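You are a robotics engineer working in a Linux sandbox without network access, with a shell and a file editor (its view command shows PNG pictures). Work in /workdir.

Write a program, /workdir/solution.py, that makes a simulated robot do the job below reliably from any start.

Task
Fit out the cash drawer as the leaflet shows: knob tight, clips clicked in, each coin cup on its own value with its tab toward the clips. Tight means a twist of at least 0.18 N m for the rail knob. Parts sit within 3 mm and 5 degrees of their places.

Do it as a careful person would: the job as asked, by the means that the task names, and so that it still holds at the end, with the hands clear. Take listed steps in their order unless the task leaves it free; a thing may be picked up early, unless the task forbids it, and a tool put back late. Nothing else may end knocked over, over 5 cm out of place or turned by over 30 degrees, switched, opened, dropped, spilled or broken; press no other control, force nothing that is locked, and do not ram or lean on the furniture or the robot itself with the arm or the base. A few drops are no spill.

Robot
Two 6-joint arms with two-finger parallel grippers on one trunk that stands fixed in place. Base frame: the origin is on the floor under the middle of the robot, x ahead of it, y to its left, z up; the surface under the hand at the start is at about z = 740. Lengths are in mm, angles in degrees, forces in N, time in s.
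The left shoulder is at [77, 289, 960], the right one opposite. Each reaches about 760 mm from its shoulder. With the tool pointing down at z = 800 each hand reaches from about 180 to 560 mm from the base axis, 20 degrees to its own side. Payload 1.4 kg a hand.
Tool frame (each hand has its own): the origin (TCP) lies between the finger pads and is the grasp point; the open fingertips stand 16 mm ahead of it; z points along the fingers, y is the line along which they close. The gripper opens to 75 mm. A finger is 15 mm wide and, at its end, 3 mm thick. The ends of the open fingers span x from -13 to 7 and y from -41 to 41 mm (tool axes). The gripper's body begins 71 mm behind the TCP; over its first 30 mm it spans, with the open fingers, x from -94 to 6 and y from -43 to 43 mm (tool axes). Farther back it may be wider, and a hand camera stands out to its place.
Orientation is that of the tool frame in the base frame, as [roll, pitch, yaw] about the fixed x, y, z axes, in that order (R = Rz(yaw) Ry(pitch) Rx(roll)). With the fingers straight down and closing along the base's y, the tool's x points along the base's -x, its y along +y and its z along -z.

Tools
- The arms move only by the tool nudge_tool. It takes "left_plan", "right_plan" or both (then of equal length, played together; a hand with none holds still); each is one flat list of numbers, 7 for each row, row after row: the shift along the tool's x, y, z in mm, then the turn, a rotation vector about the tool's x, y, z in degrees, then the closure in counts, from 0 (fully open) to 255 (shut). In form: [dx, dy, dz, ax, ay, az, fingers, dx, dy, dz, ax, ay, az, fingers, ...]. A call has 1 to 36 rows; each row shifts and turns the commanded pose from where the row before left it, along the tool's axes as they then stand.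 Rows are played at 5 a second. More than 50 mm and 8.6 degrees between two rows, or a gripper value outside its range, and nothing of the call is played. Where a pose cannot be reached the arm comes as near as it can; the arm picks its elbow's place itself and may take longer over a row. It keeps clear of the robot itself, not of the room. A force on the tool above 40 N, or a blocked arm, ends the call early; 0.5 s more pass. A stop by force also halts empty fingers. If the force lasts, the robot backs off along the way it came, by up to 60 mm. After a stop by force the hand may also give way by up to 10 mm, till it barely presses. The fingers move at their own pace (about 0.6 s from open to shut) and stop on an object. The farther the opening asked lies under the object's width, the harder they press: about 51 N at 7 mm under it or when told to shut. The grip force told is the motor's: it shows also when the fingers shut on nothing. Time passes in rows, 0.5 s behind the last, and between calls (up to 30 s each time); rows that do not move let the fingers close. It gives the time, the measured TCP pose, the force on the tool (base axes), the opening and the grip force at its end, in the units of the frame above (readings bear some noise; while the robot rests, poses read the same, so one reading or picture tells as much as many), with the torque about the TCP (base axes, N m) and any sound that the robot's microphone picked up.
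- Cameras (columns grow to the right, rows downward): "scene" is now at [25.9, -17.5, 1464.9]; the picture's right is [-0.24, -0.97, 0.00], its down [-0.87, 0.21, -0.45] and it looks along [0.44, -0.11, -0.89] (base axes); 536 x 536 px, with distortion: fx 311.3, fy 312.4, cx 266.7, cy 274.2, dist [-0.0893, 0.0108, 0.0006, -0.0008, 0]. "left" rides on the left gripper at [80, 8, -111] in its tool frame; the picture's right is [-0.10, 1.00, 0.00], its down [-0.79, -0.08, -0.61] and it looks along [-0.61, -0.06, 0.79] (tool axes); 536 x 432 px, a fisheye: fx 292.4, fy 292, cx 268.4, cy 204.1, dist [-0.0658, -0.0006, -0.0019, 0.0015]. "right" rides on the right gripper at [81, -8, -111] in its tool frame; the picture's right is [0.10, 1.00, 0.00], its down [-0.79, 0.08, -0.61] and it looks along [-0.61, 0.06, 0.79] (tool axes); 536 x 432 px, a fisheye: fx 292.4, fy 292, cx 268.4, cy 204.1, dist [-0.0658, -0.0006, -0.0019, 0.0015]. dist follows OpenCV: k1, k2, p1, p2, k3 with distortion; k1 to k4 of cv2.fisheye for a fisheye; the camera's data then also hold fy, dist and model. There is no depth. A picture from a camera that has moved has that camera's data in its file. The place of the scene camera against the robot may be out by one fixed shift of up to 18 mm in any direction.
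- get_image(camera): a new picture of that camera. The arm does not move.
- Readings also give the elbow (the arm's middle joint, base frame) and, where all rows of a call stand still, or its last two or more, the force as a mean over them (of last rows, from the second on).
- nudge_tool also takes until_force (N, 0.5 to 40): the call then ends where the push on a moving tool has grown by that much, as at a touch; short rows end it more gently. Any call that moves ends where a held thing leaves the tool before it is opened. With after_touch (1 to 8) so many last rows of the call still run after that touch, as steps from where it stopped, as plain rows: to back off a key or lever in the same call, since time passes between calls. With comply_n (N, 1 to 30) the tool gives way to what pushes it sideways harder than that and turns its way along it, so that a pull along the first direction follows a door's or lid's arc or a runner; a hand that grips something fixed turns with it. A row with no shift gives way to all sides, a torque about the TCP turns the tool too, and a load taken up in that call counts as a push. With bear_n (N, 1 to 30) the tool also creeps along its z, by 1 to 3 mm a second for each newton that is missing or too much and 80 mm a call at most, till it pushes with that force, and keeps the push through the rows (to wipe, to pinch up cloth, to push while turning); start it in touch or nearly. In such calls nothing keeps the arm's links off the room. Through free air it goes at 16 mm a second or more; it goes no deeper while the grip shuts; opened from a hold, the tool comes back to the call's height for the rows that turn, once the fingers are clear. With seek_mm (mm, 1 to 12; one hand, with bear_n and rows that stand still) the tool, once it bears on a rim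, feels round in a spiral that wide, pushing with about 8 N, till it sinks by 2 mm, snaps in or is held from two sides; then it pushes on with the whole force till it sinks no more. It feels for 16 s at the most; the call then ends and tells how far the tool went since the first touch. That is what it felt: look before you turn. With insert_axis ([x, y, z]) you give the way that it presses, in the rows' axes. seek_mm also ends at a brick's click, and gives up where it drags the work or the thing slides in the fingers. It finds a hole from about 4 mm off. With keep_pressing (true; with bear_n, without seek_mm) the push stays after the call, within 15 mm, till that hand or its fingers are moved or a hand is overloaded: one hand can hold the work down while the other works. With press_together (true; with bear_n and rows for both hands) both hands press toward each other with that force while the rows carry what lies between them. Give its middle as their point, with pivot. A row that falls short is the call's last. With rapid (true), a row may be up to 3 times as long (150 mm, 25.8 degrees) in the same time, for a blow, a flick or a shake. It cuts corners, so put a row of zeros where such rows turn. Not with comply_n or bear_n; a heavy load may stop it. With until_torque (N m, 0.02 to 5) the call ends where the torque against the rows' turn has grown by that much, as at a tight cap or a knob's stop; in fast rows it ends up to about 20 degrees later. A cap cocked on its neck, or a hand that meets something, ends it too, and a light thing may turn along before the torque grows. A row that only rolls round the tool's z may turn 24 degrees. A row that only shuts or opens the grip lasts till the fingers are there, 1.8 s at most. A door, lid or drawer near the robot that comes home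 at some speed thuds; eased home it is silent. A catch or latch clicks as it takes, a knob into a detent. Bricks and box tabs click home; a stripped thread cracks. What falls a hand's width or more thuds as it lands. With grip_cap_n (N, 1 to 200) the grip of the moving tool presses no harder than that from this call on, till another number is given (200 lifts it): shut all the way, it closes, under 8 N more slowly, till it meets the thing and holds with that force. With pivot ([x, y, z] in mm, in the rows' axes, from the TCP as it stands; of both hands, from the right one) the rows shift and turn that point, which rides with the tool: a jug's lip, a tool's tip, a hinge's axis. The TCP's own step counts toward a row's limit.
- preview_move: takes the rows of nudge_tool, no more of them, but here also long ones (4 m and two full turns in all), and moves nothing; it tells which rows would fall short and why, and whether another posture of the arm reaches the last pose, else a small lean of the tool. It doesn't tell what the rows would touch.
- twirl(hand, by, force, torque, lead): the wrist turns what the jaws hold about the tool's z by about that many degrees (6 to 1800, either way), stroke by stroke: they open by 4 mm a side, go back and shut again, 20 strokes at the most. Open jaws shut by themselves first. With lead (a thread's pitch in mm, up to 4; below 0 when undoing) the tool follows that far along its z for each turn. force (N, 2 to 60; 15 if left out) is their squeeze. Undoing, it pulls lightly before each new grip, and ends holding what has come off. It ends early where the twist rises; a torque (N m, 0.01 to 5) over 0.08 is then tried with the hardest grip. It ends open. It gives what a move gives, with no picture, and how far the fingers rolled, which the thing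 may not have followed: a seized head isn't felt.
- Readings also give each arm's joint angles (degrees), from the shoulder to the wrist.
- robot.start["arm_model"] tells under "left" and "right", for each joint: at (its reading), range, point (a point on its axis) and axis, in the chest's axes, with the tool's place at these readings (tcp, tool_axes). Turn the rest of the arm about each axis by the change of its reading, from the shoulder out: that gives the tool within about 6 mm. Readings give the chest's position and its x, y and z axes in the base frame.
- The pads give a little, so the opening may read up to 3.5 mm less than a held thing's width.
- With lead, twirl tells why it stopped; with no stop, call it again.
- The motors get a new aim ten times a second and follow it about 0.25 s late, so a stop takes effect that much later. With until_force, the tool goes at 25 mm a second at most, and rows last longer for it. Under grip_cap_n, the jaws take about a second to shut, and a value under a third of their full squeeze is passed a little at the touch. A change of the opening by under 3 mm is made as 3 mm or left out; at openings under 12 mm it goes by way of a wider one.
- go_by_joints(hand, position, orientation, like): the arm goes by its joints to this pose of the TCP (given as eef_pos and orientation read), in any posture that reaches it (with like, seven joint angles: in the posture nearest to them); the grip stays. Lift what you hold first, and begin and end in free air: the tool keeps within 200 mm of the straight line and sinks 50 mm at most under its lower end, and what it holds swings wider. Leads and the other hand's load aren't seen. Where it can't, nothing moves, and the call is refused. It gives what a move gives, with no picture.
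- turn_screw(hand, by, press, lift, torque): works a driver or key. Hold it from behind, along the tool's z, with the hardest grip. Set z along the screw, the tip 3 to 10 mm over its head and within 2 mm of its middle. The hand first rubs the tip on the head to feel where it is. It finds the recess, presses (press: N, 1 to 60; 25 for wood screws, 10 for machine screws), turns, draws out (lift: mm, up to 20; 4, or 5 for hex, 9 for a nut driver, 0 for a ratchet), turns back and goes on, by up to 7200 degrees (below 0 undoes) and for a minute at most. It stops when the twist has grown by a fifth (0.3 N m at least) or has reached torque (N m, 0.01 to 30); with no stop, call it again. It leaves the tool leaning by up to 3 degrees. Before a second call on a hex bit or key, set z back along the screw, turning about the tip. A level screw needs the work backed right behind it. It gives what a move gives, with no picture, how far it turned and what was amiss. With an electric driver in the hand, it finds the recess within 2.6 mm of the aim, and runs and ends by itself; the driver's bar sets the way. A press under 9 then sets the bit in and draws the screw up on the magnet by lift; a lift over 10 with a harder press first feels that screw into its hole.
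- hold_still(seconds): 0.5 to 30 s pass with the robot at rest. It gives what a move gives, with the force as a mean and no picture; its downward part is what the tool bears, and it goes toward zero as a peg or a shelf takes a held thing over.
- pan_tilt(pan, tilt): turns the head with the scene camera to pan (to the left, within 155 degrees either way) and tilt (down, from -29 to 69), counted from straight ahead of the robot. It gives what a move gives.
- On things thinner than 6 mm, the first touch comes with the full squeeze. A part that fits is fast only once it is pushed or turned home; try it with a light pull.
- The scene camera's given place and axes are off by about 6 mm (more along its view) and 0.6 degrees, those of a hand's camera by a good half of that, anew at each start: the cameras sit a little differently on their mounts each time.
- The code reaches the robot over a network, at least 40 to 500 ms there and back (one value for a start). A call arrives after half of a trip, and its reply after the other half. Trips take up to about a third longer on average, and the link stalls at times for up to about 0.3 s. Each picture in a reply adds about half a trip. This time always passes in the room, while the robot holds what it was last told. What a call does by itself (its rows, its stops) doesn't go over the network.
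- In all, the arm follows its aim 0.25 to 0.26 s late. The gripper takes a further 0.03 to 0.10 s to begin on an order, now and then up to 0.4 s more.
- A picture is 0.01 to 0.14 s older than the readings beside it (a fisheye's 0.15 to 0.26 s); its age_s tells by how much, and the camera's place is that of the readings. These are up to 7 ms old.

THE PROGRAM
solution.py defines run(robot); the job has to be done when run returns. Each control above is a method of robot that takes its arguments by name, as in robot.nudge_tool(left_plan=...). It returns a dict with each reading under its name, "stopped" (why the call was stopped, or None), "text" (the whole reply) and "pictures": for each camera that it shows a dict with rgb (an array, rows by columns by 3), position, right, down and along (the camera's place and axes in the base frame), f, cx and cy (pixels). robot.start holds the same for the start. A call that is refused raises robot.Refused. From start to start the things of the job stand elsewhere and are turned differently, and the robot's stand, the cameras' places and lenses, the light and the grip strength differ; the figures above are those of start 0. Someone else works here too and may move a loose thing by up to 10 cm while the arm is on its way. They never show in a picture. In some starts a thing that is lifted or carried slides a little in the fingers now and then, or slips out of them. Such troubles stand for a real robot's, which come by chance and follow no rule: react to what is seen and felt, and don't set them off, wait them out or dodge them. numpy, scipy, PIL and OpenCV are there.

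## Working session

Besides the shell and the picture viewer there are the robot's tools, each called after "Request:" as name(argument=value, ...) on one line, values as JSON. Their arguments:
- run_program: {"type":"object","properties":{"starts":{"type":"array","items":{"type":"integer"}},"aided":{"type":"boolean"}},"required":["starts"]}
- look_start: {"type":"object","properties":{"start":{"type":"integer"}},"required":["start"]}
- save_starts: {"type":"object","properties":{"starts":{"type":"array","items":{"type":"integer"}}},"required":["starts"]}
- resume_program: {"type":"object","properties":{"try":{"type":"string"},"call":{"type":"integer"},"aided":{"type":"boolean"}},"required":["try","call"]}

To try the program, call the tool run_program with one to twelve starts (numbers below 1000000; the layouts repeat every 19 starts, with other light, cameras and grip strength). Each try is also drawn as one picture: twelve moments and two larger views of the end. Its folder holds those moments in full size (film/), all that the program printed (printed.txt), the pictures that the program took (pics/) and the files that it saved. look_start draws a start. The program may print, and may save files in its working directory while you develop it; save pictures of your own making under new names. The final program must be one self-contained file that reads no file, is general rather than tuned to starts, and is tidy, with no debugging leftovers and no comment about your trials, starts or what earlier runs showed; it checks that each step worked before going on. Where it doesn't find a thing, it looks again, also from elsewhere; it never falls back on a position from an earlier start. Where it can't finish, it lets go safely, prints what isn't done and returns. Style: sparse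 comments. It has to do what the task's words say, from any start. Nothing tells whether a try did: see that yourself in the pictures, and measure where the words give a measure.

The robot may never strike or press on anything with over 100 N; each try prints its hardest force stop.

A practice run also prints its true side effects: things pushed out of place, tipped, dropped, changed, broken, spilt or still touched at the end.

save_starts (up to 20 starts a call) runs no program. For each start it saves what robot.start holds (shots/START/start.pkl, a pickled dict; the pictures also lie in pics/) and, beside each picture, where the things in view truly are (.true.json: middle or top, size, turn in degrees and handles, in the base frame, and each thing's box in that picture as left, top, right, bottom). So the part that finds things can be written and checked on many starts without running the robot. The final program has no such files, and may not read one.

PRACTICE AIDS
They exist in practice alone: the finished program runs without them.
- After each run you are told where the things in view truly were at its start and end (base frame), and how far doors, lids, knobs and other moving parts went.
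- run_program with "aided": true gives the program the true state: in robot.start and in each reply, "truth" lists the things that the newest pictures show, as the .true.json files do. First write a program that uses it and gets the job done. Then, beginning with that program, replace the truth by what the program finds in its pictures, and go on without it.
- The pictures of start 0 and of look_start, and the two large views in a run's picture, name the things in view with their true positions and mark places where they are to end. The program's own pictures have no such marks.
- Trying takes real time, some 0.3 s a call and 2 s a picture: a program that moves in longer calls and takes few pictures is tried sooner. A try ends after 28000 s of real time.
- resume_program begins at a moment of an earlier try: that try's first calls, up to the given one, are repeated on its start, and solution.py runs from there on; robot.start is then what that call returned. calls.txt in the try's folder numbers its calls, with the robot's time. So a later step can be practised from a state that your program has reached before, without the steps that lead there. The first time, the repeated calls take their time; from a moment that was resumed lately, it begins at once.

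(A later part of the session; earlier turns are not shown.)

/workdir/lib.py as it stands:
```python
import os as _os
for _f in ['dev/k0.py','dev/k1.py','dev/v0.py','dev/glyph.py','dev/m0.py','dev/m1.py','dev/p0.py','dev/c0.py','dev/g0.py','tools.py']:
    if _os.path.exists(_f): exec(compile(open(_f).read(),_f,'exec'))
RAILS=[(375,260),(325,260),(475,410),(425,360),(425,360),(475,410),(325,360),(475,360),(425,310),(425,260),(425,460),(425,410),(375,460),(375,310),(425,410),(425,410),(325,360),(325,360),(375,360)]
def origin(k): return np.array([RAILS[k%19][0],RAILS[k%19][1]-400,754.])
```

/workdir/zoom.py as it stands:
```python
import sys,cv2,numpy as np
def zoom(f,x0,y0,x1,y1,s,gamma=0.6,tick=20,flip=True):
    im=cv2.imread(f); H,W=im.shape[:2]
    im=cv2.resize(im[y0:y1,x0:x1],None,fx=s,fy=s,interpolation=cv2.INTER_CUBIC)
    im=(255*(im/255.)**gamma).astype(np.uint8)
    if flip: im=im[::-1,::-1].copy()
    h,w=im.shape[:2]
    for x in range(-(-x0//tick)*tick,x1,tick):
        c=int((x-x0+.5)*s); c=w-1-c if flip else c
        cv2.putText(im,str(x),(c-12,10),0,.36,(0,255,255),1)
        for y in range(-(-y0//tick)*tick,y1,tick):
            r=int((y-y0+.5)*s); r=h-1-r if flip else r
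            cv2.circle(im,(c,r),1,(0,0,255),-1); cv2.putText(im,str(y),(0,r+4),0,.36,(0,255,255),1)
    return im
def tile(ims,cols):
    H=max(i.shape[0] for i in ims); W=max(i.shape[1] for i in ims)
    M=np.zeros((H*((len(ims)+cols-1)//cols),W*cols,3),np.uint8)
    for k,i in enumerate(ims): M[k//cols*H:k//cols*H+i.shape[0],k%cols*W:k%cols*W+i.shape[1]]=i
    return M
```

```bash
cd /workdir; cat dev/v0.py dev/m0.py dev/m1.py
```

```text
PAINTS = {
    "room": (110, 100, 90), "table": (205, 175, 120), "mat": (122, 142, 163), "wood": (165, 130, 78),
    "drawer": (62, 62, 66), "hole": (22, 24, 28), "front": (195, 195, 190), "print": (205, 205, 200),
    "divider": (160, 163, 170), "steel": (135, 135, 135), "clip": (62, 112, 195), "knob": (190, 38, 42),
    "hand": (62, 62, 62), "paper": (215, 210, 205),
    "white": (215, 215, 215), "grey": (125, 127, 132), "red": (175, 32, 40), "blue": (40, 75, 160),
    "orange": (205, 105, 35), "green": (30, 115, 50), "yellow": (205, 180, 35), "purple": (100, 55, 165),
}
PAINT = {name: i for i, name in enumerate(PAINTS)}
COLOURS = np.array(list(PAINTS.values()), float)
CREASE, ROUND, PRINTED, UNSEEN = range(4)


class Model:
    """Convex solids and printed outlines, with the edges that a picture of them shows."""

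    def __init__(self):
        self.solids, self.lines = [], []

    def loft(self, lower, upper, paint, edges=True):
        a, b = np.array(lower, float), np.array(upper, float)
        a2, b2 = np.roll(a, -1, 0), np.roll(b, -1, 0)
        middle = (a.mean(0) + b.mean(0)) / 2
        normals = np.vstack([np.cross(b2 - a, b - a2), np.cross(a, a2).sum(0), np.cross(b, b2).sum(0)])
        points = np.vstack([(a + a2 + b + b2) / 4, a.mean(0), b.mean(0)])
        normals /= np.linalg.norm(normals, axis=1, keepdims=True)
        normals *= np.sign(((points - middle) * normals).sum(1))[:, None]
        self.solids.append((np.c_[normals, (normals * points).sum(1)], np.vstack([a, b]), PAINT[paint]))
        if edges:
            for i in range(len(a)):
                for p, q, other in ((a[i], a2[i], -2), (b[i], b2[i], -1), (a[i], b[i], (i - 1) % len(a))):
                    kind = ROUND if normals[i] @ normals[other] > 0.7 else CREASE
                    self.lines.append([*p, *q, *normals[i], *normals[other], kind, 0])
        return self

    def prism(self, corners, z0, z1, paint, edges=True):
        return self.loft([(x, y, z0) for x, y in corners], [(x, y, z1) for x, y in corners], paint, edges)

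    def box(self, x0, x1, y0, y1, z0, z1, paint, edges=True):
        return self.prism([(x0, y0), (x1, y0), (x1, y1), (x0, y1)], z0, z1, paint, edges)

    def rod(self, a, b, radius, paint, sides=12):
        axis = unit(np.subtract(b, a))
        u = unit(np.cross(axis, X if abs(axis[0]) < 0.8 else Y))
        t = np.arange(sides)[:, None] * 2 * np.pi / sides
        ring = (np.cos(t) * u + np.sin(t) * np.cross(axis, u)) * (1 + 3.3 / sides ** 2)
        return self.loft(a + radius * ring, b + radius * ring, paint)

    def outline(self, points, normal, paint):
        """A patch of paint on a face; its corners run anticlockwise, seen from outside."""
        points = np.array(points, float)
        for p, q in zip(points, np.roll(points, -1, 0)):
            self.lines.append([*p, *q, *normal, *np.cross(normal, unit(q - p)), PRINTED, PAINT[paint]])
        return self

    def done(self):
        self.planes = [s[0].astype(np.float32) for s in self.solids]
        self.paints = np.array([s[2] for s in self.solids])
        self.lo = np.array([s[1].min(0) for s in self.solids])
        self.hi = np.array([s[1].max(0) for s in self.solids])
        self.corners = np.vstack([s[1] for s in self.solids])
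        self.middle = (self.lo.min(0) + self.hi.max(0)) / 2
        self.radius = np.linalg.norm(self.corners - self.middle, axis=1).max()
        self.lines = L = np.array(self.lines, float).reshape(-1, 14)
        counts = np.maximum(1, np.ceil(np.linalg.norm(L[:, 3:6] - L[:, :3], axis=1) / 12)).astype(int)
        self.piece = np.repeat(np.arange(len(L)), counts)
        self.span = 1.0 / counts[self.piece]
        self.begin = (np.arange(len(self.piece)) - np.repeat(np.cumsum(counts) - counts, counts)) * self.span
        return self

    def along(self, line, t):
        return self.lines[line, :3] + t[:, None] * (self.lines[line, 3:6] - self.lines[line, :3])

    def cast(self, origin, rays):
        """Distance, paint and normal of the first surface that each ray meets."""
        depth, paint, normal = np.full(len(rays), np.inf), np.zeros(len(rays), int), np.zeros((len(rays), 3))
        to_middle = self.middle - origin
        near = np.flatnonzero(to_middle @ to_middle - np.maximum(rays @ to_middle, 0) ** 2 < self.radius ** 2)
        if not len(near):
            return depth, paint, normal
        d = rays[near].astype(np.float32)
        step = 1 / np.where(np.abs(d) < 1e-7, 1e-7, d)
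        enter, leave = np.float32(0), np.float32(np.inf)
        for k in range(3):
            t0 = np.outer((self.lo[:, k] - origin[k]).astype(np.float32), step[:, k])
            t1 = np.outer((self.hi[:, k] - origin[k]).astype(np.float32), step[:, k])
            enter, leave = np.maximum(enter, np.minimum(t0, t1)), np.minimum(leave, np.maximum(t0, t1))
        met = enter <= leave
        for s in np.flatnonzero(met.any(1)):
            i = np.flatnonzero(met[s])
            planes = self.planes[s]
            rate = d[i] @ planes[:, :3].T
            t = (planes[:, 3] - planes[:, :3] @ origin) / np.where(np.abs(rate) < 1e-7, 1e-7, rate)
            entries = np.where(rate <= -1e-7, t, -np.inf)
            face, first = entries.argmax(1), entries.max(1)
            hit = (first <= np.where(rate > -1e-7, t, np.inf).min(1)) & (first > 0) & (first < depth[near[i]])
            j = near[i[hit]]
            depth[j], paint[j], normal[j] = first[hit], self.paints[s], planes[face[hit], :3]
        return depth, paint, normal


def cast(bodies, origin, rays):
    """bodies: (model, pose) pairs."""
    depth, paint, normal = np.full(len(rays), 1e6), np.zeros(len(rays), int), np.zeros((len(rays), 3))
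    for model, T in bodies:
        d, p, n = model.cast(apply(inv(T), origin), rays @ T[:3, :3])
        nearer = d < depth
        depth[nearer], paint[nearer], normal[nearer] = d[nearer], p[nearer], n[nearer] @ T[:3, :3].T
    return depth, paint, normal


class Edges:
    """Sample points on the edges of some bodies that a view shows, with the change of colour expected there."""

    def __init__(self, view, bodies, others, spacing=6.0, margin=4.0, most=900):
        eye, parts = view.T[:3, 3], []
        for index, (model, T) in enumerate(bodies):
            local = apply(inv(T), eye)
            L = model.lines[model.piece]
            sight = model.along(model.piece, model.begin + model.span / 2) - local
            far = np.linalg.norm(sight, axis=1)
            front1, front2 = (sight * L[:, 6:9]).sum(1) < 0, (sight * L[:, 9:12]).sum(1) < 0
            kind = L[:, 12]
            seen = np.where(kind == CREASE, front1 | front2, np.where(kind == ROUND, front1 != front2, front1))
            seen &= (kind != PRINTED) | ((sight * L[:, 6:9]).sum(1) < -0.25 * far)
            length = np.linalg.norm(np.cross(L[:, 3:6] - L[:, :3], sight), axis=1) * model.span / far ** 2 * view.f[0]
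            counts = (np.minimum(length, 80) / spacing + (np.arange(len(L)) * 0.618) % 1).astype(int) * seen
            k = np.repeat(np.arange(len(L)), counts)
            t = (np.arange(len(k)) - np.repeat(np.cumsum(counts) - counts, counts) + 0.5) / counts[k]
            line, t = model.piece[k], model.begin[k] + t * model.span[k]
            along = L[k, 3:6] - L[k, :3]
            reach = np.minimum(length[k] / model.span[k] / 3, spacing / 3)
            parts.append(np.c_[apply(T, model.along(line, t)), along @ T[:3, :3].T, L[k, 9:12] @ T[:3, :3].T,
                               L[k, 12:14], reach, line, t, np.full(len(k), index)])
        S = np.vstack(parts)
        S = S[view.inside(view.project(S[:, :3]), 5) & ((S[:, :3] - eye) @ view.T[:3, 2] > 10)]
        if len(S) > 3 * most:
            S = S[np.linspace(0, len(S) - 1, 3 * most).astype(int)]
        P, n = S[:, :3], len(S)
        far = np.linalg.norm(P - eye, axis=1)
        sight = (P - eye) / far[:, None]
        across = np.cross(sight, S[:, 3:6])
        across /= np.linalg.norm(across, axis=1, keepdims=True) + 1e-9
        printed = S[:, 9] == PRINTED
        across[printed & ((across * S[:, 6:9]).sum(1) < 0)] *= -1

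        def probe(among, offsets):
            rays = np.vstack([sight + across * np.reshape(o, (-1, 1)) for o in offsets])
            found = cast(among, eye, rays / np.linalg.norm(rays, axis=1, keepdims=True))
            return [f.reshape(len(offsets), n, *f.shape[1:]) for f in found]

        depth, paint, normal = probe(list(bodies) + list(others), (-0.12 / far, 0.12 / far))
        keep = (depth.min(0) > far - 1.5) & (depth.min(0) < far + 1.5)
        if others and margin:
            beside, its_paint, _ = probe(others, (-margin / view.f[0], margin / view.f[0]))
            keep &= (beside > far - np.where(its_paint == PAINT["hand"], 3, 15)).all(0)
        paint[1, printed] = S[printed, 10]
        alike, level = paint[0] == paint[1], (normal[0] * normal[1]).sum(1) > 0.75
        keep &= ~(alike & level & (np.abs(depth[0] - depth[1]) < 4))
        colour = COLOURS[paint] * (0.72 + 0.28 * normal[..., 2:])
        change = colour[1] - colour[0]
        size = np.linalg.norm(change, axis=1)
        vague = np.isin(paint, (PAINT["room"], PAINT["steel"])).any(0)
        signed = ~vague & np.where(alike, np.abs(normal[0, :, 2] - normal[1, :, 2]) > 0.6, size > 55)
        weight = np.where(alike, np.where(level, 0.3, 0.6), np.where(signed, 1.0, 0.6))
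        keep = np.flatnonzero(keep)
        if len(keep) > most:
            keep = keep[np.linspace(0, len(keep) - 1, most).astype(int)]
        self.view, self.P, self.count = view, P[keep], len(keep)
        self.uv = view.project(self.P)
        tangent = view.project(self.P + 0.01 * S[keep, 3:6]) - self.uv
        self.tangent = tangent / (np.linalg.norm(tangent, axis=1, keepdims=True) + 1e-12)
        self.normal = self.tangent[:, ::-1] * (1, -1)
        self.normal *= np.sign(((view.project(self.P + across[keep]) - self.uv) * self.normal).sum(1))[:, None]
        self.change = (change / (size[:, None] + 1e-9))[keep]
        self.signed, self.weight, self.reach = signed[keep], weight[keep], S[keep, 11]
        self.paint, self.line, self.t, self.body = paint[:, keep], S[keep, 12].astype(int), S[keep, 13], S[keep, 14]
        self.half = np.where(alike, 2.5, 5.0)[keep]

    def strength(self, slope, pick=slice(None)):
        """slope: change of colour across each edge, samples by trials by 3. Gives a response from 0 to 1."""
        toward = np.einsum("nsc,nc->ns", slope, self.change[pick].astype(np.float32))
        size = np.sqrt(np.einsum("nsc,nsc->ns", slope, slope))
        return np.where(self.signed[pick, None], np.maximum(toward * 1.3 - 0.3 * size, 0), size * 0.8)

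    def find(self, reach):
        """Offsets and strengths of up to three edges in the picture on each sample's normal."""
        s = np.arange(-reach - 2.5, reach + 2.6, 0.5)
        line = self.uv[:, None] + self.normal[:, None] * s[None, :, None]
        profile = 0
        for k in (-1, -0.33, 0.33, 1):
            at = (line + (self.tangent * self.reach[:, None] * k)[:, None]).astype(np.float32)
            profile = profile + cv2.remap(self.view.smooth, at, None, cv2.INTER_LINEAR, borderMode=cv2.BORDER_REPLICATE)
        x = np.arange(-4, 5) * 0.5
        kernel = x * np.exp(-x * x / (2 * 0.7 ** 2))
        r = self.strength(cv2.filter2D(profile, -1, (kernel / (kernel @ x) / 4)[None].astype(np.float32)))[:, 4:-4]
        left, mid, right = r[:, :-2], r[:, 1:-1], r[:, 2:]
        offset = s[5:-5] + 0.25 * (left - right) / np.minimum(left - 2 * mid + right, -1e-6)
        mid = np.where((mid > left) & (mid >= right), np.maximum(mid - 1.0, 0), 0)
        best = np.argsort(-mid, 1)[:, :3]
        mid = np.take_along_axis(mid, best, 1)
        return np.take_along_axis(offset, best, 1), mid ** 2 / (mid ** 2 + self.half[:, None] ** 2)

    def motion(self, pivot):
        """Pixel shift of each sample for a shift (mm) and a turn (degrees) of the bodies about the pivot."""
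        J = np.stack([self.view.project(self.P + 0.1 * e) - self.uv for e in np.eye(3)], -1) / 0.1
        return np.concatenate([J, np.cross((self.P - pivot)[:, None], J) * (math.pi / 180)], -1)


def twist(x, pivot):
    R = rot(x[3:])
    return pose(pivot - R @ pivot + x[:3], R)


def spread(shift, turn):
    """Root of the covariance for independent shifts and turns."""
    return np.diag(np.r_[np.broadcast_to(shift, 3), np.broadcast_to(turn, 3)].astype(float))


class Fit:
    """Moves bodies as one till their edges lie on those of the views. scenes: (view, other bodies) pairs."""

    def __init__(self, scenes, bodies, pivot, root, search=True, starts=3, spacing=6.0, margin=4.0):
        self.scenes, self.bodies, self.pivot, self.root = scenes, bodies, np.array(pivot, float), root
        self.spacing, self.margin = spacing, margin
        zero = np.zeros(root.shape[1])
        trials = self.search(zero, starts) if search else [zero]
        if len(trials) > 1:
            trials = [self.refine(z, (5,), 300) for z in trials]
            trials = [max(trials, key=lambda t: t[1] - 0.002 * t[0] @ t[0])[0]]
        self.z, self.support = self.refine(trials[0], (4, 2.5), 900)
        self.move = twist(root @ self.z, self.pivot)
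        self.T = self.move @ bodies[0][1]

    def edges(self, z, most):
        M = twist(self.root @ z, self.pivot)
        bodies = [(model, M @ T) for model, T in self.bodies]
        found = [Edges(view, bodies, others, self.spacing, self.margin, most) for view, others in self.scenes]
        return [e for e in found if e.count], self.pivot + self.root[:3] @ z

    def search(self, z, starts):
        edges, pivot = self.edges(z, 260)
        if not edges:
            return [z]
        motions = [(e.motion(pivot) @ self.root).astype(np.float32) for e in edges]
        J = np.concatenate([np.einsum("nij,ni->nj", m, e.normal) for m, e in zip(motions, edges)])
        _, gain, axes = np.linalg.svd(J / math.sqrt(len(J)), full_matrices=False)
        if gain[0] < 1.0:
            return [z]
        step = 2.0
        while np.prod(2 * np.floor(2.6 * gain / step + 0.3) + 1) > 9000:
            step *= 1.1
        ticks = [np.arange(-int(2.6 * g / step + 0.3), int(2.6 * g / step + 0.3) + 1) * step / max(g, 1e-6) for g in gain]
        grid = np.stack(np.meshgrid(*ticks), -1).reshape(-1, len(gain))
        grid = grid[(grid ** 2).sum(1) < 11]

        def score(trials, blur):
            total = 0
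            for e, m in zip(edges, motions):
                at = (e.uv[:, None] + (m @ (trials @ axes).T).transpose(0, 2, 1)).astype(np.float32)
                gx, gy = (cv2.remap(g, at, None, cv2.INTER_NEAREST) for g in e.view.slopes(blur))
                n = e.normal.astype(np.float32)[:, None, None]
                r = e.strength(gx * n[..., 0] + gy * n[..., 1]) * (blur / 1.2)
                total = total + e.weight @ (r / (r + 2 * e.half[:, None]))
            return total / sum(e.weight.sum() for e in edges) - 0.002 * (trials ** 2).sum(1)

        def distinct(trials, scores, apart, count):
            chosen = []
            for i in np.argsort(-scores)[:400]:
                if len(chosen) < count and all(np.linalg.norm((trials[i] - c) * gain) > apart for c in chosen):
                    chosen.append(trials[i])
            return np.array(chosen)

        best = distinct(grid, score(grid, min(4, max(1, round(step * 0.6)))), 1.5 * step, 4 * starts)
        random = np.random.default_rng(0)
        for size in (0.6 * step, 0.3 * step):
            trials = best[:, None] + random.normal(size=(len(best), 80, len(gain))) * np.minimum(size / (gain + 1e-6), 0.8)
            trials[:, 0] = best
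            scores = score(trials.reshape(-1, len(gain)), min(3, max(1, round(size)))).reshape(len(best), -1)
            best, scores = trials[np.arange(len(best)), scores.argmax(1)], scores.max(1)
        good = scores > scores.max() - 0.06
        return list(distinct(best[good], scores[good], 3.0, starts) @ axes)

    def refine(self, z, reaches, most):
        support, self.seen, self.used = 0.0, 0, []
        self.information = np.eye(len(z))
        for reach in reaches:
            edges, pivot = self.edges(z, most)
            if sum(e.count for e in edges) < 6:
                break
            J = np.concatenate([np.einsum("nij,ni->nj", e.motion(pivot), e.normal) for e in edges]) @ self.root
            offset, strength = (np.concatenate(a) for a in zip(*(e.find(reach) for e in edges)))
            weight = np.concatenate([e.weight for e in edges])
            dz = np.zeros(len(z))
            for width in np.geomspace(reach / 2, 0.8, 7):
                miss = offset - (J @ dz)[:, None]
                like = strength * np.exp(-miss ** 2 / (2 * width ** 2))
                pick = like.argmax(1)[:, None]
                w = like.max(1) * weight
                JW = J.T * w / max(1.0, width) ** 2
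                self.information = JW @ J + np.eye(len(z))
                dz = np.linalg.solve(self.information, JW @ np.take_along_axis(offset, pick, 1)[:, 0] - z)
            z = z + dz
            support, self.seen, self.used, self.liked = w.sum() / weight.sum(), len(w), edges, like.max(1)
        return z, support

    def covariance(self):
        return self.root @ np.linalg.solve(self.information, self.root.T)


# The station's frame lies on the mat under the drawer, with x toward the clips and y to the left.
TABLE, FLOOR, LEDGE, RAIL_TOP, RAIL_X, STUD_TOP = -14.0, 4.3, 43.3, 53.3, 114.5, 63.1
MAT = (-162.5, 162.5, -427.5, 421.0)
COLUMNS = (112.5, 37.5, -37.5, -112.5)
HOLDER_SOCKETS = (212, 256, 300, 344)
CUP_ROWS = ((-52.3, ("white", "grey", "red", "blue")), (-103.4, ("orange", "green", "yellow", "purple")))


def circle(x, y, z, r):
    return [(x + r * math.cos(a), y + r * math.sin(a), z) for a in np.arange(12) * math.pi / 6]


def square(x, y, z, r):
    return [(x - r, y - r, z), (x + r, y - r, z), (x + r, y + r, z), (x - r, y + r, z)]


def make_board():
    m = Model().box(-230, 480, -720, 720, -40, TABLE, "table", False)
    m.box(*MAT, -1, 0, "mat").box(*MAT, TABLE, -1, "wood", False)
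    for s in (1, -1):
        m.box(-10.7, 10.7, s * 154.6, s * 162.6, 0, 7.3, "wood")
        for x, out in ((-136.3, -1), (132.7, 1)):
            m.box(x, x + 8 * out, s * 132.8, s * 162.6, 0, 7.3, "wood")
            m.box(x, x - 21.8 * out, s * 154.6, s * 162.6, 0, 7.3, "wood")
        m.box(s * 70, s * 80, 382, 418, 0, 8, "wood")
        for y in (215, 255, 295):
            for x in (-129.7, -39.5):
                m.box(x - 5.7, x + 5.7, y + s * 2.5, y + s * 8.8, 0, 10.5, "wood")
    m.box(-144.3, -136.3, -10.7, 10.7, 0, 7.3, "wood").box(123.5, 147.5, 196, 360, 0, 47, "wood")
    for y in HOLDER_SOCKETS:
        m.outline(square(135.5, y, 47, 5.9), Z, "hole")
    return m.done()


def make_drawer():
    m = Model().box(-128, 131.9, -153.8, 153.8, 0, FLOOR, "drawer").box(-135.5, -128, -153.4, 153.4, 0, 45.1, "front")
    m.box(-27.7, -25.1, -150.1, 150.1, FLOOR, 37.3, "drawer").box(104.2, 131.9, -150.1, 150.1, FLOOR, LEDGE, "drawer")
    m.box(-78.9, -76.9, -150.1, 150.1, FLOOR, 11.1, "drawer")
    for s in (1, -1):
        m.box(-128, 131.9, s * 150.1, s * 153.8, FLOOR, LEDGE, "drawer")
        for y0, y1 in ((2.7, 72.3), (77.7, 150.1)):
            m.box(-25.1, -19, s * y0, s * y1, FLOOR, 37.3, "drawer").box(98.2, 104.2, s * y0, s * y1, FLOOR, LEDGE, "drawer")
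        m.rod((RAIL_X, s * 141, LEDGE), (RAIL_X, s * 141, 51.8), 2.3, "steel")
    for y in (-75, 0, 75):
        m.box(-128, -27.7, y - 1, y + 1, FLOOR, 11.1, "drawer")
    m.rod((RAIL_X, 0, LEDGE), (RAIL_X, 0, STUD_TOP), 3, "steel")
    for row, x in zip(LABELS, (0.3, -52.2, -103.3)):
        for text, y in zip(row, COLUMNS):
            write(m, text, x, y, FLOOR, {3: 15.4, 4: 13.1}.get(len(text), 18.45), "print")
    return m.done()


def make_rail():
    m = Model().box(-149.6, 149.6, -13.9, 13.9, 0, 10, "steel")
    for x in COLUMNS:
        m.outline(square(x, 0, 10, 5.2), Z, "hole").outline(square(x, 0, 0, 5.2)[::-1], -Z, "hole")
    for x in (-140.9, 0, 140.9):
        m.outline(circle(x, 0, 10, 3.4), Z, "hole").outline(circle(x, 0, 0, 3.4)[::-1], -Z, "hole")
    return m.done()


def make_knob():
    m = Model().rod((0, 0, 0), (0, 0, 12.3), 7.8, "knob", 16).rod((0, 0, 12.3), (0, 0, 25.8), 13, "knob", 20)
    return m.outline(circle(0, 0, 25.8, 3), Z, "hole").outline(circle(0, 0, 0, 3)[::-1], -Z, "hole").done()


def make_clip():
    m = Model().box(-10.6, 10.6, -8.45, 8.45, 0.6, 17.4, "clip").box(-4.85, 4.85, -4.85, 4.85, -8, 0.6, "clip")
    for y in (6, -6):
        m.rod((-10.6, y, 10.3), (-26.1, y, 10.3), 0.95, "steel", 8).rod((-26.1, y, 10.3), (-78.3, y, -40), 0.95, "steel", 8)
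    return m.rod((-78.3, -10.4, -40), (-78.3, 10.4, -40), 4.95, "clip").done()


def make_cup(paint):
    def ring(inset, r, z):
        return [(sx * (23.05 - inset - r) + r * math.cos(a), sy * (35.2 - inset - r) + r * math.sin(a), z)
                for k, (sx, sy) in enumerate(((1, 1), (-1, 1), (-1, -1), (1, -1)))
                for a in np.radians(90 * k + np.array([0, 45, 90]))]

    m = Model().loft(ring(3.5, 1.4, 0), ring(3.3, 1.4, 4), paint)
    lower, upper = (ring(1, 3, 0), ring(3.5, 1.4, 0)), (ring(0, 3, 29.5), ring(2.5, 1.4, 29.5))
    for k in range(12):
        m.loft(*([outer[k - 1], outer[k], inner[k], inner[k - 1]] for outer, inner in (lower, upper)), paint)
    return m.box(19.6, 23.15, -15.8, 15.8, 29.5, 51.5, paint).done()


def make_leaflet():
    foot = np.array([(0, -210, 0), (0, 210, 0), (3, 210, 0), (3, -210, 0)], float)
    return Model().loft(foot, foot + (142, 0, 266), "paper").done()


FINGER = ((16, -6.5, 5.05, 3.9), (-14, -28.5, 7.55, 7.4), (-52.5, -47.5, 10.75, 19.9), (-62, -58, 11.55, 22))


@functools.cache
def make_hand(gap):
    m = Model()
    for s in (1, -1):
        cuts = [[(x, s * (gap / 2 + y), z) for x, y in ((x0, 0.9), (x1, 0.9), (x1, t), (x0, t))] for z, x0, x1, t in FINGER]
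        for lower, upper in zip(cuts, cuts[1:]):
            m.loft(lower, upper, "hand")
    m.box(-94, 14, -gap / 2 - 26, gap / 2 + 26, -80, -57, "hand", False).box(-94, 8, -54, 54, -105, -70, "hand", False)
    return m.box(-80, -8, -36, 36, -230, -100, "hand", False).done()


BOARD, DRAWER, LEAFLET = make_board(), make_drawer(), make_leaflet()
HERE = np.eye(4)


class Part:
    """A kind of loose part: its model, the solids that show its colour, and the ways it can lie."""

    def __init__(self, kind, model, paint, rests, turns, hulls=None):
        self.kind, self.model, self.paint, self.rests, self.turns = kind, model, paint, rests, turns
        hulls = hulls or [corners for _, corners, its in model.solids if its == PAINT[paint]]
        self.hulls = sorted(hulls, key=lambda corners: -np.ptp(corners, axis=0).prod())
        self.anchor = (self.hulls[0].min(0) + self.hulls[0].max(0)) / 2
        lengths = np.linalg.norm(model.lines[:, 3:6] - model.lines[:, :3], axis=1)
        counts = np.ceil(lengths / 3).astype(int) * (model.lines[:, 12] != PRINTED)
        line = np.repeat(np.arange(len(counts)), counts)
        points = np.vstack([model.corners, model.along(line, np.concatenate([np.arange(n) / max(n, 1) for n in counts]))])
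        self.points = points[np.unique(np.round(points / 2.5), axis=0, return_index=True)[1]]


def cup_part(paint):
    model = make_cup(paint)
    body = np.vstack([corners for _, corners, _ in model.solids[1:-1]])
    rests = [np.eye(3), ry(90), ry(-90), rx(90), rx(-90), ry(-153)]
    return Part("cup", model, paint, rests, 360, [np.unique(body, axis=0), model.solids[-1][1]])


DIVIDER = Part("divider", Model().box(-64, 64, -1.95, 1.95, 0, 39, "divider").done(), "divider", [np.eye(3), rx(90)], 180)
RAIL = Part("rail", make_rail(), "steel", [np.eye(3), rx(90)], 180)
KNOB = Part("knob", make_knob(), "knob", [np.eye(3), rx(180), rx(90), rx(70)], 360)
CLIP = Part("clip", make_clip(), "clip", [rx(90.7), rx(-90.7), ry(26.5), rx(180)], 360)
CUPS = {paint: cup_part(paint) for _, paints in CUP_ROWS for paint in paints}


class Thing:
    def __init__(self, part, name, T=None):
        self.part, self.name, self.T = part, name, T
        self.sure = False
        self.goal = None

    @property
    def centre(self):
        return apply(self.T, self.part.model.middle)
```

```bash
cd /workdir; cat dev/p0.py dev/a0.py dev/lib.py dev/tools.py
```

```text
def plan_view(view, T, z, xs, ys):
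    """The picture as it lies on the plane z of the frame T."""
    grid = np.stack(np.meshgrid(xs, ys, indexing="ij") + (np.full((len(xs), len(ys)), z),), -1)
    uv = view.project(apply(T, grid)).astype(np.float32)
    return cv2.remap(view.smooth, uv, None, cv2.INTER_LINEAR, borderMode=cv2.BORDER_REPLICATE)


def find_station(view, height):
    """Fit of the board and the drawer to a picture of the scene camera; height is the mat's, roughly."""
    def features(rgb):
        logs = np.log(np.asarray(rgb, np.float32) + 8)
        return np.stack([np.clip(logs[..., 2] - logs[..., 0], -0.8, 0.6), 0.6 * logs[..., 1]], -1)

    xs, ys = np.arange(-200, 201, 8.0), np.arange(-470, 471, 8.0)
    x, y = np.meshgrid(xs, ys, indexing="ij")
    paint = np.where((np.abs(x) < MAT[1]) & (y > MAT[2]) & (y < MAT[3]), PAINT["mat"], PAINT["table"])
    paint[(np.abs(x) < 133) & (np.abs(y) < 154)] = PAINT["drawer"]
    pattern, found = features(COLOURS[paint]), []
    for yaw in range(-40, 41, 5):
        T = pose((430, 0, height), rz(yaw))
        picture = features(plan_view(view, T, 0, np.arange(-480, 481, 8.0), np.arange(-790, 791, 8.0)))
        _, score, _, (column, row) = cv2.minMaxLoc(cv2.matchTemplate(picture, pattern, cv2.TM_CCOEFF_NORMED))
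        found.append((score, T @ pose((8 * row - 280, 8 * column - 320, 0))))
    fits = []
    for _, T in sorted(found, key=lambda f: -f[0])[:2]:
        for root in (spread((9, 9, 14), (0.7, 0.7, 2.5)), spread((4, 4, 8), 0.6)):
            fit = Fit([(view, [])], [(BOARD, T), (DRAWER, T)], T[:3, 3], root)
            T = fit.T
        fits.append(fit)
    return max(fits, key=lambda f: f.support)


def pixel_grid(view, step):
    return np.stack(np.meshgrid(np.arange(0.0, view.width, step), np.arange(0.0, view.height, step)), -1)


def balance(view, bodies, gain):
    """Gives the view colour-true pictures by the mat's known colour; gain serves if the mat is hardly seen."""
    uv = pixel_grid(view, 9).reshape(-1, 2)
    uv = uv[view.inside(uv, 8)]
    soft = cv2.GaussianBlur(view.smooth, (0, 0), 0.8)
    on_mat = uv[cast(bodies, view.T[:3, 3], view.rays(uv))[1] == PAINT["mat"]].astype(int)
    colours = soft[on_mat[:, 1], on_mat[:, 0]] + 1
    if len(colours) > 50:
        usual = np.median(colours / colours[:, 1:2], 0)
        colours = colours[np.abs(np.log(colours / colours[:, 1:2] / usual)).max(1) < 0.07]
    if len(colours) > 40:
        gain = COLOURS[PAINT["mat"]] / np.median(colours / colours[:, 1:2], 0) / np.percentile(colours[:, 1], 65)
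    logs = np.log(soft * gain.astype(np.float32) + 10)
    red, blue = logs[..., 0] - logs[..., 1], logs[..., 2] - logs[..., 1]
    view.hue, view.chroma = np.degrees(np.arctan2(blue, red)), np.hypot(red, blue)
    view.light = logs[..., 1] - math.log(COLOURS[PAINT["mat"], 1] + 10)
    return gain


# Hue, its tolerance and the least chroma, in the plane of log(red / green) and log(blue / green).
HUES = {"red": (2, 24, 0.32), "knob": (2, 24, 0.32), "purple": (68, 26, 0.3), "blue": (128, 22, 0.38),
        "clip": (130, 22, 0.36), "green": (-147, 35, 0.25), "yellow": (-84, 12, 0.42), "orange": (-44, 15, 0.5)}
SHADES = {"white": (-0.25, 2.0), "grey": (-1.2, 0.15), "divider": (-0.7, 0.8), "steel": (-0.8, 2.0)}


def likeness(view, paint):
    """From -1 to 1 for each pixel: how much it looks like that paint."""
    if paint in HUES:
        hue, width, least = HUES[paint]
        like = np.minimum((width - np.abs(wrap(view.hue - hue))) / 5, (view.chroma - least) / 0.08)
    else:
        low, high = SHADES[paint]
        along = view.chroma * np.cos(np.radians(view.hue - 130))
        like = np.minimum(np.minimum((0.115 - along) / 0.04, (0.22 - view.chroma) / 0.06),
                          np.minimum(view.light - low, high - view.light) / 0.15)
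    return np.clip(like, -1, 1).astype(np.float32)


def find_leaflet(view, others):
    def rim(out):
        side = [(t, s * (210 + out)) for t in np.linspace(0.1, 0.9, 6) for s in (1, -1)]
        foot = [(-out / 300, y) for y in np.linspace(-190, 190, 12)]
        return np.array([(142 * t, y, 266 * t) for t, y in side + foot])

    like, found = likeness(view, "white"), []
    places = np.stack(np.meshgrid(np.arange(170, 400, 6.0), np.arange(-240, 241, 10.0), TABLE), -1).reshape(-1, 1, 3)
    for yaw in range(-24, 25, 3):
        uv = view.project(places + np.vstack([rim(-10), rim(10)]) @ rz(yaw).T).astype(np.float32)
        scores = cv2.remap(like, uv, None, cv2.INTER_LINEAR) @ np.repeat((1, -1), 24) / 48
        found.append((scores.max(), pose(places[scores.argmax(), 0], rz(yaw))))
    score, T = max(found, key=lambda f: f[0])
    if score > 0.3:
        return Fit([(view, others)], [(LEAFLET, T)], T[:3, 3], spread((4, 5, 0.01), (0.01, 2, 1.5))).T


class Relief:
    """Heights of what loose parts can lie on."""

    def __init__(self, bodies):
        self.heights = np.full((350, 750), TABLE, np.float32)
        solids = [apply(T, corners) for model, T in bodies for _, corners, _ in model.solids]
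        for corners in sorted(solids, key=lambda c: c[:, 2].max()):
            hull = cv2.convexHull(np.round((corners[:, 1::-1] + (750, 300)) * 8).astype(np.int32))
            cv2.fillConvexPoly(self.heights, hull, float(corners[:, 2].max()), shift=4)
        self.heights = np.minimum(self.heights, cv2.erode(self.heights, np.ones((2, 2))) + 40)

    def at(self, P):
        cell = np.clip(np.round((P[..., :2] + (300, 750)) / 2).astype(int), 0, (349, 749))
        return self.heights[cell[..., 0], cell[..., 1]]

    def on_ray(self, part, R, origin, ray):
        """Poses, turned by R with the anchor on the ray, that stand on the ground or on what juts from it."""
        points = (part.points[::max(1, len(part.points) // 120)] - part.anchor) @ R.T
        low = ((part.model.corners - part.anchor) @ R.T)[:, 2].min()
        levels = np.array([TABLE, 0.0, FLOOR, 11.0, 37.3, LEDGE, RAIL_TOP])
        places = origin + ray * (levels[:, None] - low - origin[2]) / min(ray[2], -0.05)
        sunk = self.at(places[:, None] + points) - (places[:, None] + points)[..., 2]
        stands = (sunk.max(1) > -2) & ((sunk > 5).mean(1) < np.where(levels < 1, 0.3, 0.12))
        return [pose(p - R @ part.anchor, R) for p in places[stands]]


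def silhouette(view, part, T, corner, scale, shape):
    mask = np.zeros(shape, np.uint8)
    for hull in part.hulls:
        uv = (view.project(apply(T, hull)) - corner) * scale
        cv2.fillConvexPoly(mask, cv2.convexHull(np.round(np.clip(uv, -3000, 3000) * 16).astype(np.int32)), 1, shift=4)
    return mask


def appearance(view, part, T, others):
    """How well the part's colour fills its outline, how ill its shading suits its faces, and the share in sight."""
    uv = view.project(apply(T, np.vstack(part.hulls)))
    corner, size = uv.min(0), np.minimum(np.ptp(uv, axis=0), 900)
    scale = min(1.0, 60 / size.max())
    corner, shape = np.round(corner - 6 / scale), tuple((size[::-1] * scale + 12).astype(int))
    inner = silhouette(view, part, T, corner, scale, shape)
    outer = cv2.dilate(inner, np.ones((7, 7))) - cv2.dilate(inner, np.ones((3, 3)))
    rows, columns = np.nonzero(inner + outer)
    uv, own = np.round(np.c_[columns, rows] / scale + corner), inner[rows, columns] > 0
    eye, rays = view.T[:3, 3], view.rays(uv)
    depth, paint, _ = cast(others, eye, rays)
    its, its_paint, normal = cast([(part.model, T)], eye, rays)
    around = ~own
    own &= its_paint == PAINT[part.paint]
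    seen = own & view.inside(uv) & (depth > its - 4)
    around &= view.inside(uv) & (paint != PAINT["hand"]) & ~akin(paint, part.paint)
    if seen.sum() < 8:
        return 0.0, 1.0, 0.0
    at = np.clip(uv[:, 1], 0, view.height - 1).astype(int), np.clip(uv[:, 0], 0, view.width - 1).astype(int)
    like = likeness(view, part.paint)[at] / 2 + 0.5
    local = apply(inv(T), eye + rays[seen] * its[seen, None])
    hollow = (part.kind == "cup") & (np.abs(local[:, 0]) < 21) & (np.abs(local[:, 1]) < 33.2) & (local[:, 2] > 3)
    n = normal[seen]
    causes = np.c_[n[:, 2], -1.0 * hollow * (local[:, 2] < 29), n[:, :2], -n[:, :2], np.ones(len(n)), -np.ones(len(n))]
    light = np.log(view.smooth[at][seen].max(1) + 10)
    blotchy = np.abs(causes @ nnls(causes, light, maxiter=500)[0] - light).mean()
    return float(like[seen].mean() - like[around].sum() / max(outer.sum(), 1)), float(blotchy), seen.sum() / own.sum()


def akin(paints, paint):
    for family in (("red", "knob"), ("blue", "clip"), ("white", "grey", "divider", "steel", "front", "paper", "drawer", "hand")):
        if paint in family:
            return np.isin(paints, [PAINT[name] for name in family])
    return paints == PAINT[paint]


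class Sighting:
    """A part fitted to a view from a guess of its pose."""

    def __init__(self, view, part, T, others, root, search=True):
        self.fit = Fit([(view, others)], [(part.model, T)], apply(T, part.model.middle), root, search, 2, 3.0)
        self.part, self.T = part, self.fit.T
        self.colour, self.blotchy, self.share = appearance(view, part, self.T, others)
        self.score = (self.fit.support + 0.7 * self.colour - self.blotchy) / 1.4
        self.score *= min(1.0, self.fit.seen / 25) * min(1.0, 0.75 + self.share / 2)


def blobs(view, part, others, near=None, within=1e4):
    """Middles of the patches of the part's colour that known things don't account for, largest first."""
    like = likeness(view, part.paint)
    grid = pixel_grid(view, 3)
    rays = view.rays(grid.reshape(-1, 2))
    eye = view.T[:3, 3]
    depth, paint, _ = cast(others, eye, rays)
    hit = eye + rays * depth[:, None]
    astray = (depth > 2000) | (hit[:, 0] > 340) | (np.abs(hit[:, 1]) > 640) | ~view.inside(grid.reshape(-1, 2))
    astray |= np.isin(paint, (PAINT["hand"], PAINT["paper"]))
    known = akin(paint, part.paint) & ((paint != PAINT["drawer"]) | (part.paint != "white"))

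    def spread_out(mask, by):
        mask = cv2.resize(mask.reshape(grid.shape[:2]).astype(np.uint8), None, fx=3, fy=3, interpolation=cv2.INTER_NEAREST)
        return cv2.dilate(np.roll(mask, (-1, -1), (0, 1)), np.ones((by, by)))[:view.height, :view.width] > 0

    like[spread_out(astray | known, 5 if view.fisheye else 3)] = 0
    high = spread_out(hit[:, 2] > 22, 1)
    like[high] = np.maximum(like[high], 0)
    mask = (like > 0.2).astype(np.uint8)
    if part.paint in SHADES:
        mask = cv2.morphologyEx(mask, cv2.MORPH_OPEN, np.ones((5, 5) if view.fisheye else (3, 3)))
    mask = cv2.morphologyEx(mask, cv2.MORPH_CLOSE, np.ones((3, 3)))
    _, _, stats, middles = cv2.connectedComponentsWithStats(mask)
    face = np.prod(np.sort(np.ptp(part.hulls[0], axis=0))[1:])
    found = []
    for area, uv in zip(stats[1:, 4], middles[1:]):
        spot = view.at_height(uv, 12.0)
        share = area * (np.linalg.norm(spot - eye) / view.f[0]) ** 2 / face
        if share > 0.15 and area > 5 and (near is None or np.linalg.norm(spot[:2] - near[:2]) < within):
            found.append((abs(math.log(share / 1.5)), uv))
    return like, [uv for _, uv in sorted(found, key=lambda f: f[0])]


def guesses(view, part, like, uv, relief, turns):
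    """Poses near the pixel uv whose outline best covers the part's colour, best first."""
    eye, ray = view.T[:3, 3], view.rays(uv)
    size = np.linalg.norm(part.model.corners - part.anchor, axis=1).max()
    per_mm = view.f[0] / np.linalg.norm(view.at_height(uv, 25.0) - eye) * 1.15
    scale = min(1.0, (55 if part.kind == "clip" else 36) / (size * per_mm))
    half = int(size * per_mm * scale) + 2
    slip = int(np.ptp(part.hulls[0], axis=0).max() * 0.4 * per_mm * scale) + 1
    origin = uv * scale - half - slip
    patch = cv2.warpAffine(cv2.GaussianBlur(like, (0, 0), 0.4 / scale), np.array([[scale, 0, -origin[0]], [0, scale, -origin[1]]]), (2 * (half + slip) + 1,) * 2)
    found = []
    for R in turns:
        for T in relief.on_ray(part, R, eye, ray):
            mask = silhouette(view, part, T, uv - half / scale, scale, (2 * half + 1,) * 2).astype(np.float32)
            _, score, _, at = cv2.minMaxLoc(cv2.matchTemplate(patch, mask, cv2.TM_CCORR))
            anchor = apply(T, part.anchor)
            found.append((score, shifted(T, view.at_height(uv + (np.array(at) - slip) / scale, anchor[2]) - anchor)))
    return sorted(found, key=lambda f: -f[0])


def difference(part, A, B):
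    """Distance and angle between two poses of a part, leaving out the turns that change nothing."""
    apart = float(np.linalg.norm(apply(A, part.model.middle) - apply(B, part.model.middle)))
    if part.kind == "knob":
        return apart, math.degrees(math.acos(np.clip(A[:3, 2] @ B[:3, 2], -1, 1)))
    if part.turns == 180:
        return apart, math.degrees(math.acos(min(1.0, np.abs((A[:3, :2] * B[:3, :2]).sum(0)).min())))
    return apart, gap_between(A, B)[1]


def detect(view, part, others, relief, near=None, within=1e4, thorough=False):
    """Sightings of the part in a view, one for each patch of its colour, best first."""
    like, spots = blobs(view, part, others, near, within)
    yaws = np.arange(0, part.turns, {"knob": 30, "cup": 15}.get(part.kind, 7.5))
    found = []
    for uv in spots[:6 if part.kind == "clip" else 3]:
        spot = view.at_height(uv, 12.0)
        taken = [view.project(apply(s.T, hull.mean(0))) for s in found if s.score > 0.6 for hull in part.hulls]
        if any(np.linalg.norm(at - uv) < 10 * view.f[0] / np.linalg.norm(spot - view.T[:3, 3]) for at in taken):
            continue
        leans = [np.eye(3)]
        for axis, edge, out in ((0, MAT[1], Y), (0, MAT[0], -Y), (1, MAT[2], X), (1, MAT[3], -X)):
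            if abs(spot[axis] - edge) < {"cup": 50, "clip": 90}.get(part.kind, 0):
                leans.append(rot(out * (19 if part.kind == "cup" else 13)))
        if thorough:
            leans += [rot(rz(a) @ X * b) for a in range(0, 360, 60) for b in (20, 40)]
        lists = []
        for rest in part.rests:
            turns = yaws[:1] if part.kind == "knob" and abs(rest[2, 2]) > 0.9 else yaws
            lists.append(guesses(view, part, like, uv, relief, [lean @ rz(yaw) @ rest for lean in leans for yaw in turns]))
        most, sightings = max([ranked[0][0] for ranked in lists if ranked], default=0), []
        for index, ranked in enumerate(lists):
            usual, tried = index == 0 and part.kind != "clip", []
            for fill, T in ranked[:40]:
                room = len(tried) < (4 if usual or thorough else 2)
                if room and fill > (0.7 if usual else 0.85) * most and all(max(difference(part, T, U)) > 14 for U in tried):
                    tried.append(T)
                    sighting = Sighting(view, part, T, others, spread((2.5, 2.5, 3), (3.5, 3.5, 5)))
                    sightings.append((sighting.score + 0.05 * usual, sighting))
        if sightings:
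            found.append(Sighting(view, part, max(sightings, key=lambda s: s[0])[1].T, others, spread(2, 2.5)))
    return sorted(found, key=lambda s: -s.score)


class Arm:
    def __init__(self, robot, name):
        self.robot, self.name = robot, name
        self.side = 1 if name == "left" else -1
        self.closure = 0
        self.read(robot.start)
        self.aim = self.T.copy()

    def read(self, reply):
        self.reply = reply
        R = Rotation.from_euler("xyz", reply[self.name + "_orientation"], degrees=True).as_matrix()
        self.T = pose(reply[self.name + "_eef_pos"], R)
        self.force = np.array(reply[self.name + "_force"], float)
        self.gap = reply[self.name + "_finger_gap"]

    def play(self, poses, closures=None, **options):
        rows, last = [], self.aim
        for i, T in enumerate(poses):
            step = inv(last) @ T
            if closures is not None:
                self.closure = closures[i]
            rows += [*step[:3, 3], *rotvec(step[:3, :3]), self.closure]
            last = T
        reply = self.robot.nudge_tool(**{self.name + "_plan": [float(v) for v in rows]}, **options)
        self.read(reply)
        self.aim = self.T.copy() if reply["stopped"] else last
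        return reply

    def line(self, T, mm=45.0, **options):
        d, a = gap_between(self.aim, T)
        n = max(1, math.ceil(d / mm), math.ceil(a / 8))
        return self.play([blend(self.aim, T, (i + 1) / n) for i in range(n)], **options)

    def swing(self, T):
        q0, q1 = inverse(self.side, self.aim), inverse(self.side, T)
        n = 1
        while True:
            path = [self.aim] + [forward(self.side, q0 + (q1 - q0) * (i + 1) / n) for i in range(n)]
            steps = np.array([gap_between(a, b) for a, b in zip(path, path[1:])])
            if (steps.max(0) < (48, 8.4)).all():
                break
            n += 1
        for i in range(1, len(path), 36):
            r = self.play(path[i:i + 36])
        return r

    def look(self):
        return View(self.robot.get_image(camera=self.name)["pictures"][self.name])

    def say(self, tag=''):
        e = inv(self.aim) @ self.T
        print(tag, self.name, self.T[:3, 3].round(1), 'err', (self.T[:3,3]-self.aim[:3,3]).round(1), rotvec(self.T[:3,:3]@self.aim[:3,:3].T).round(1), 'F', self.force, 'gap', self.gap, self.reply['stopped'], 't', self.reply['time_s'])cat: dev/lib.py: No such file or directory
cat: dev/tools.py: No such file or directory
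```

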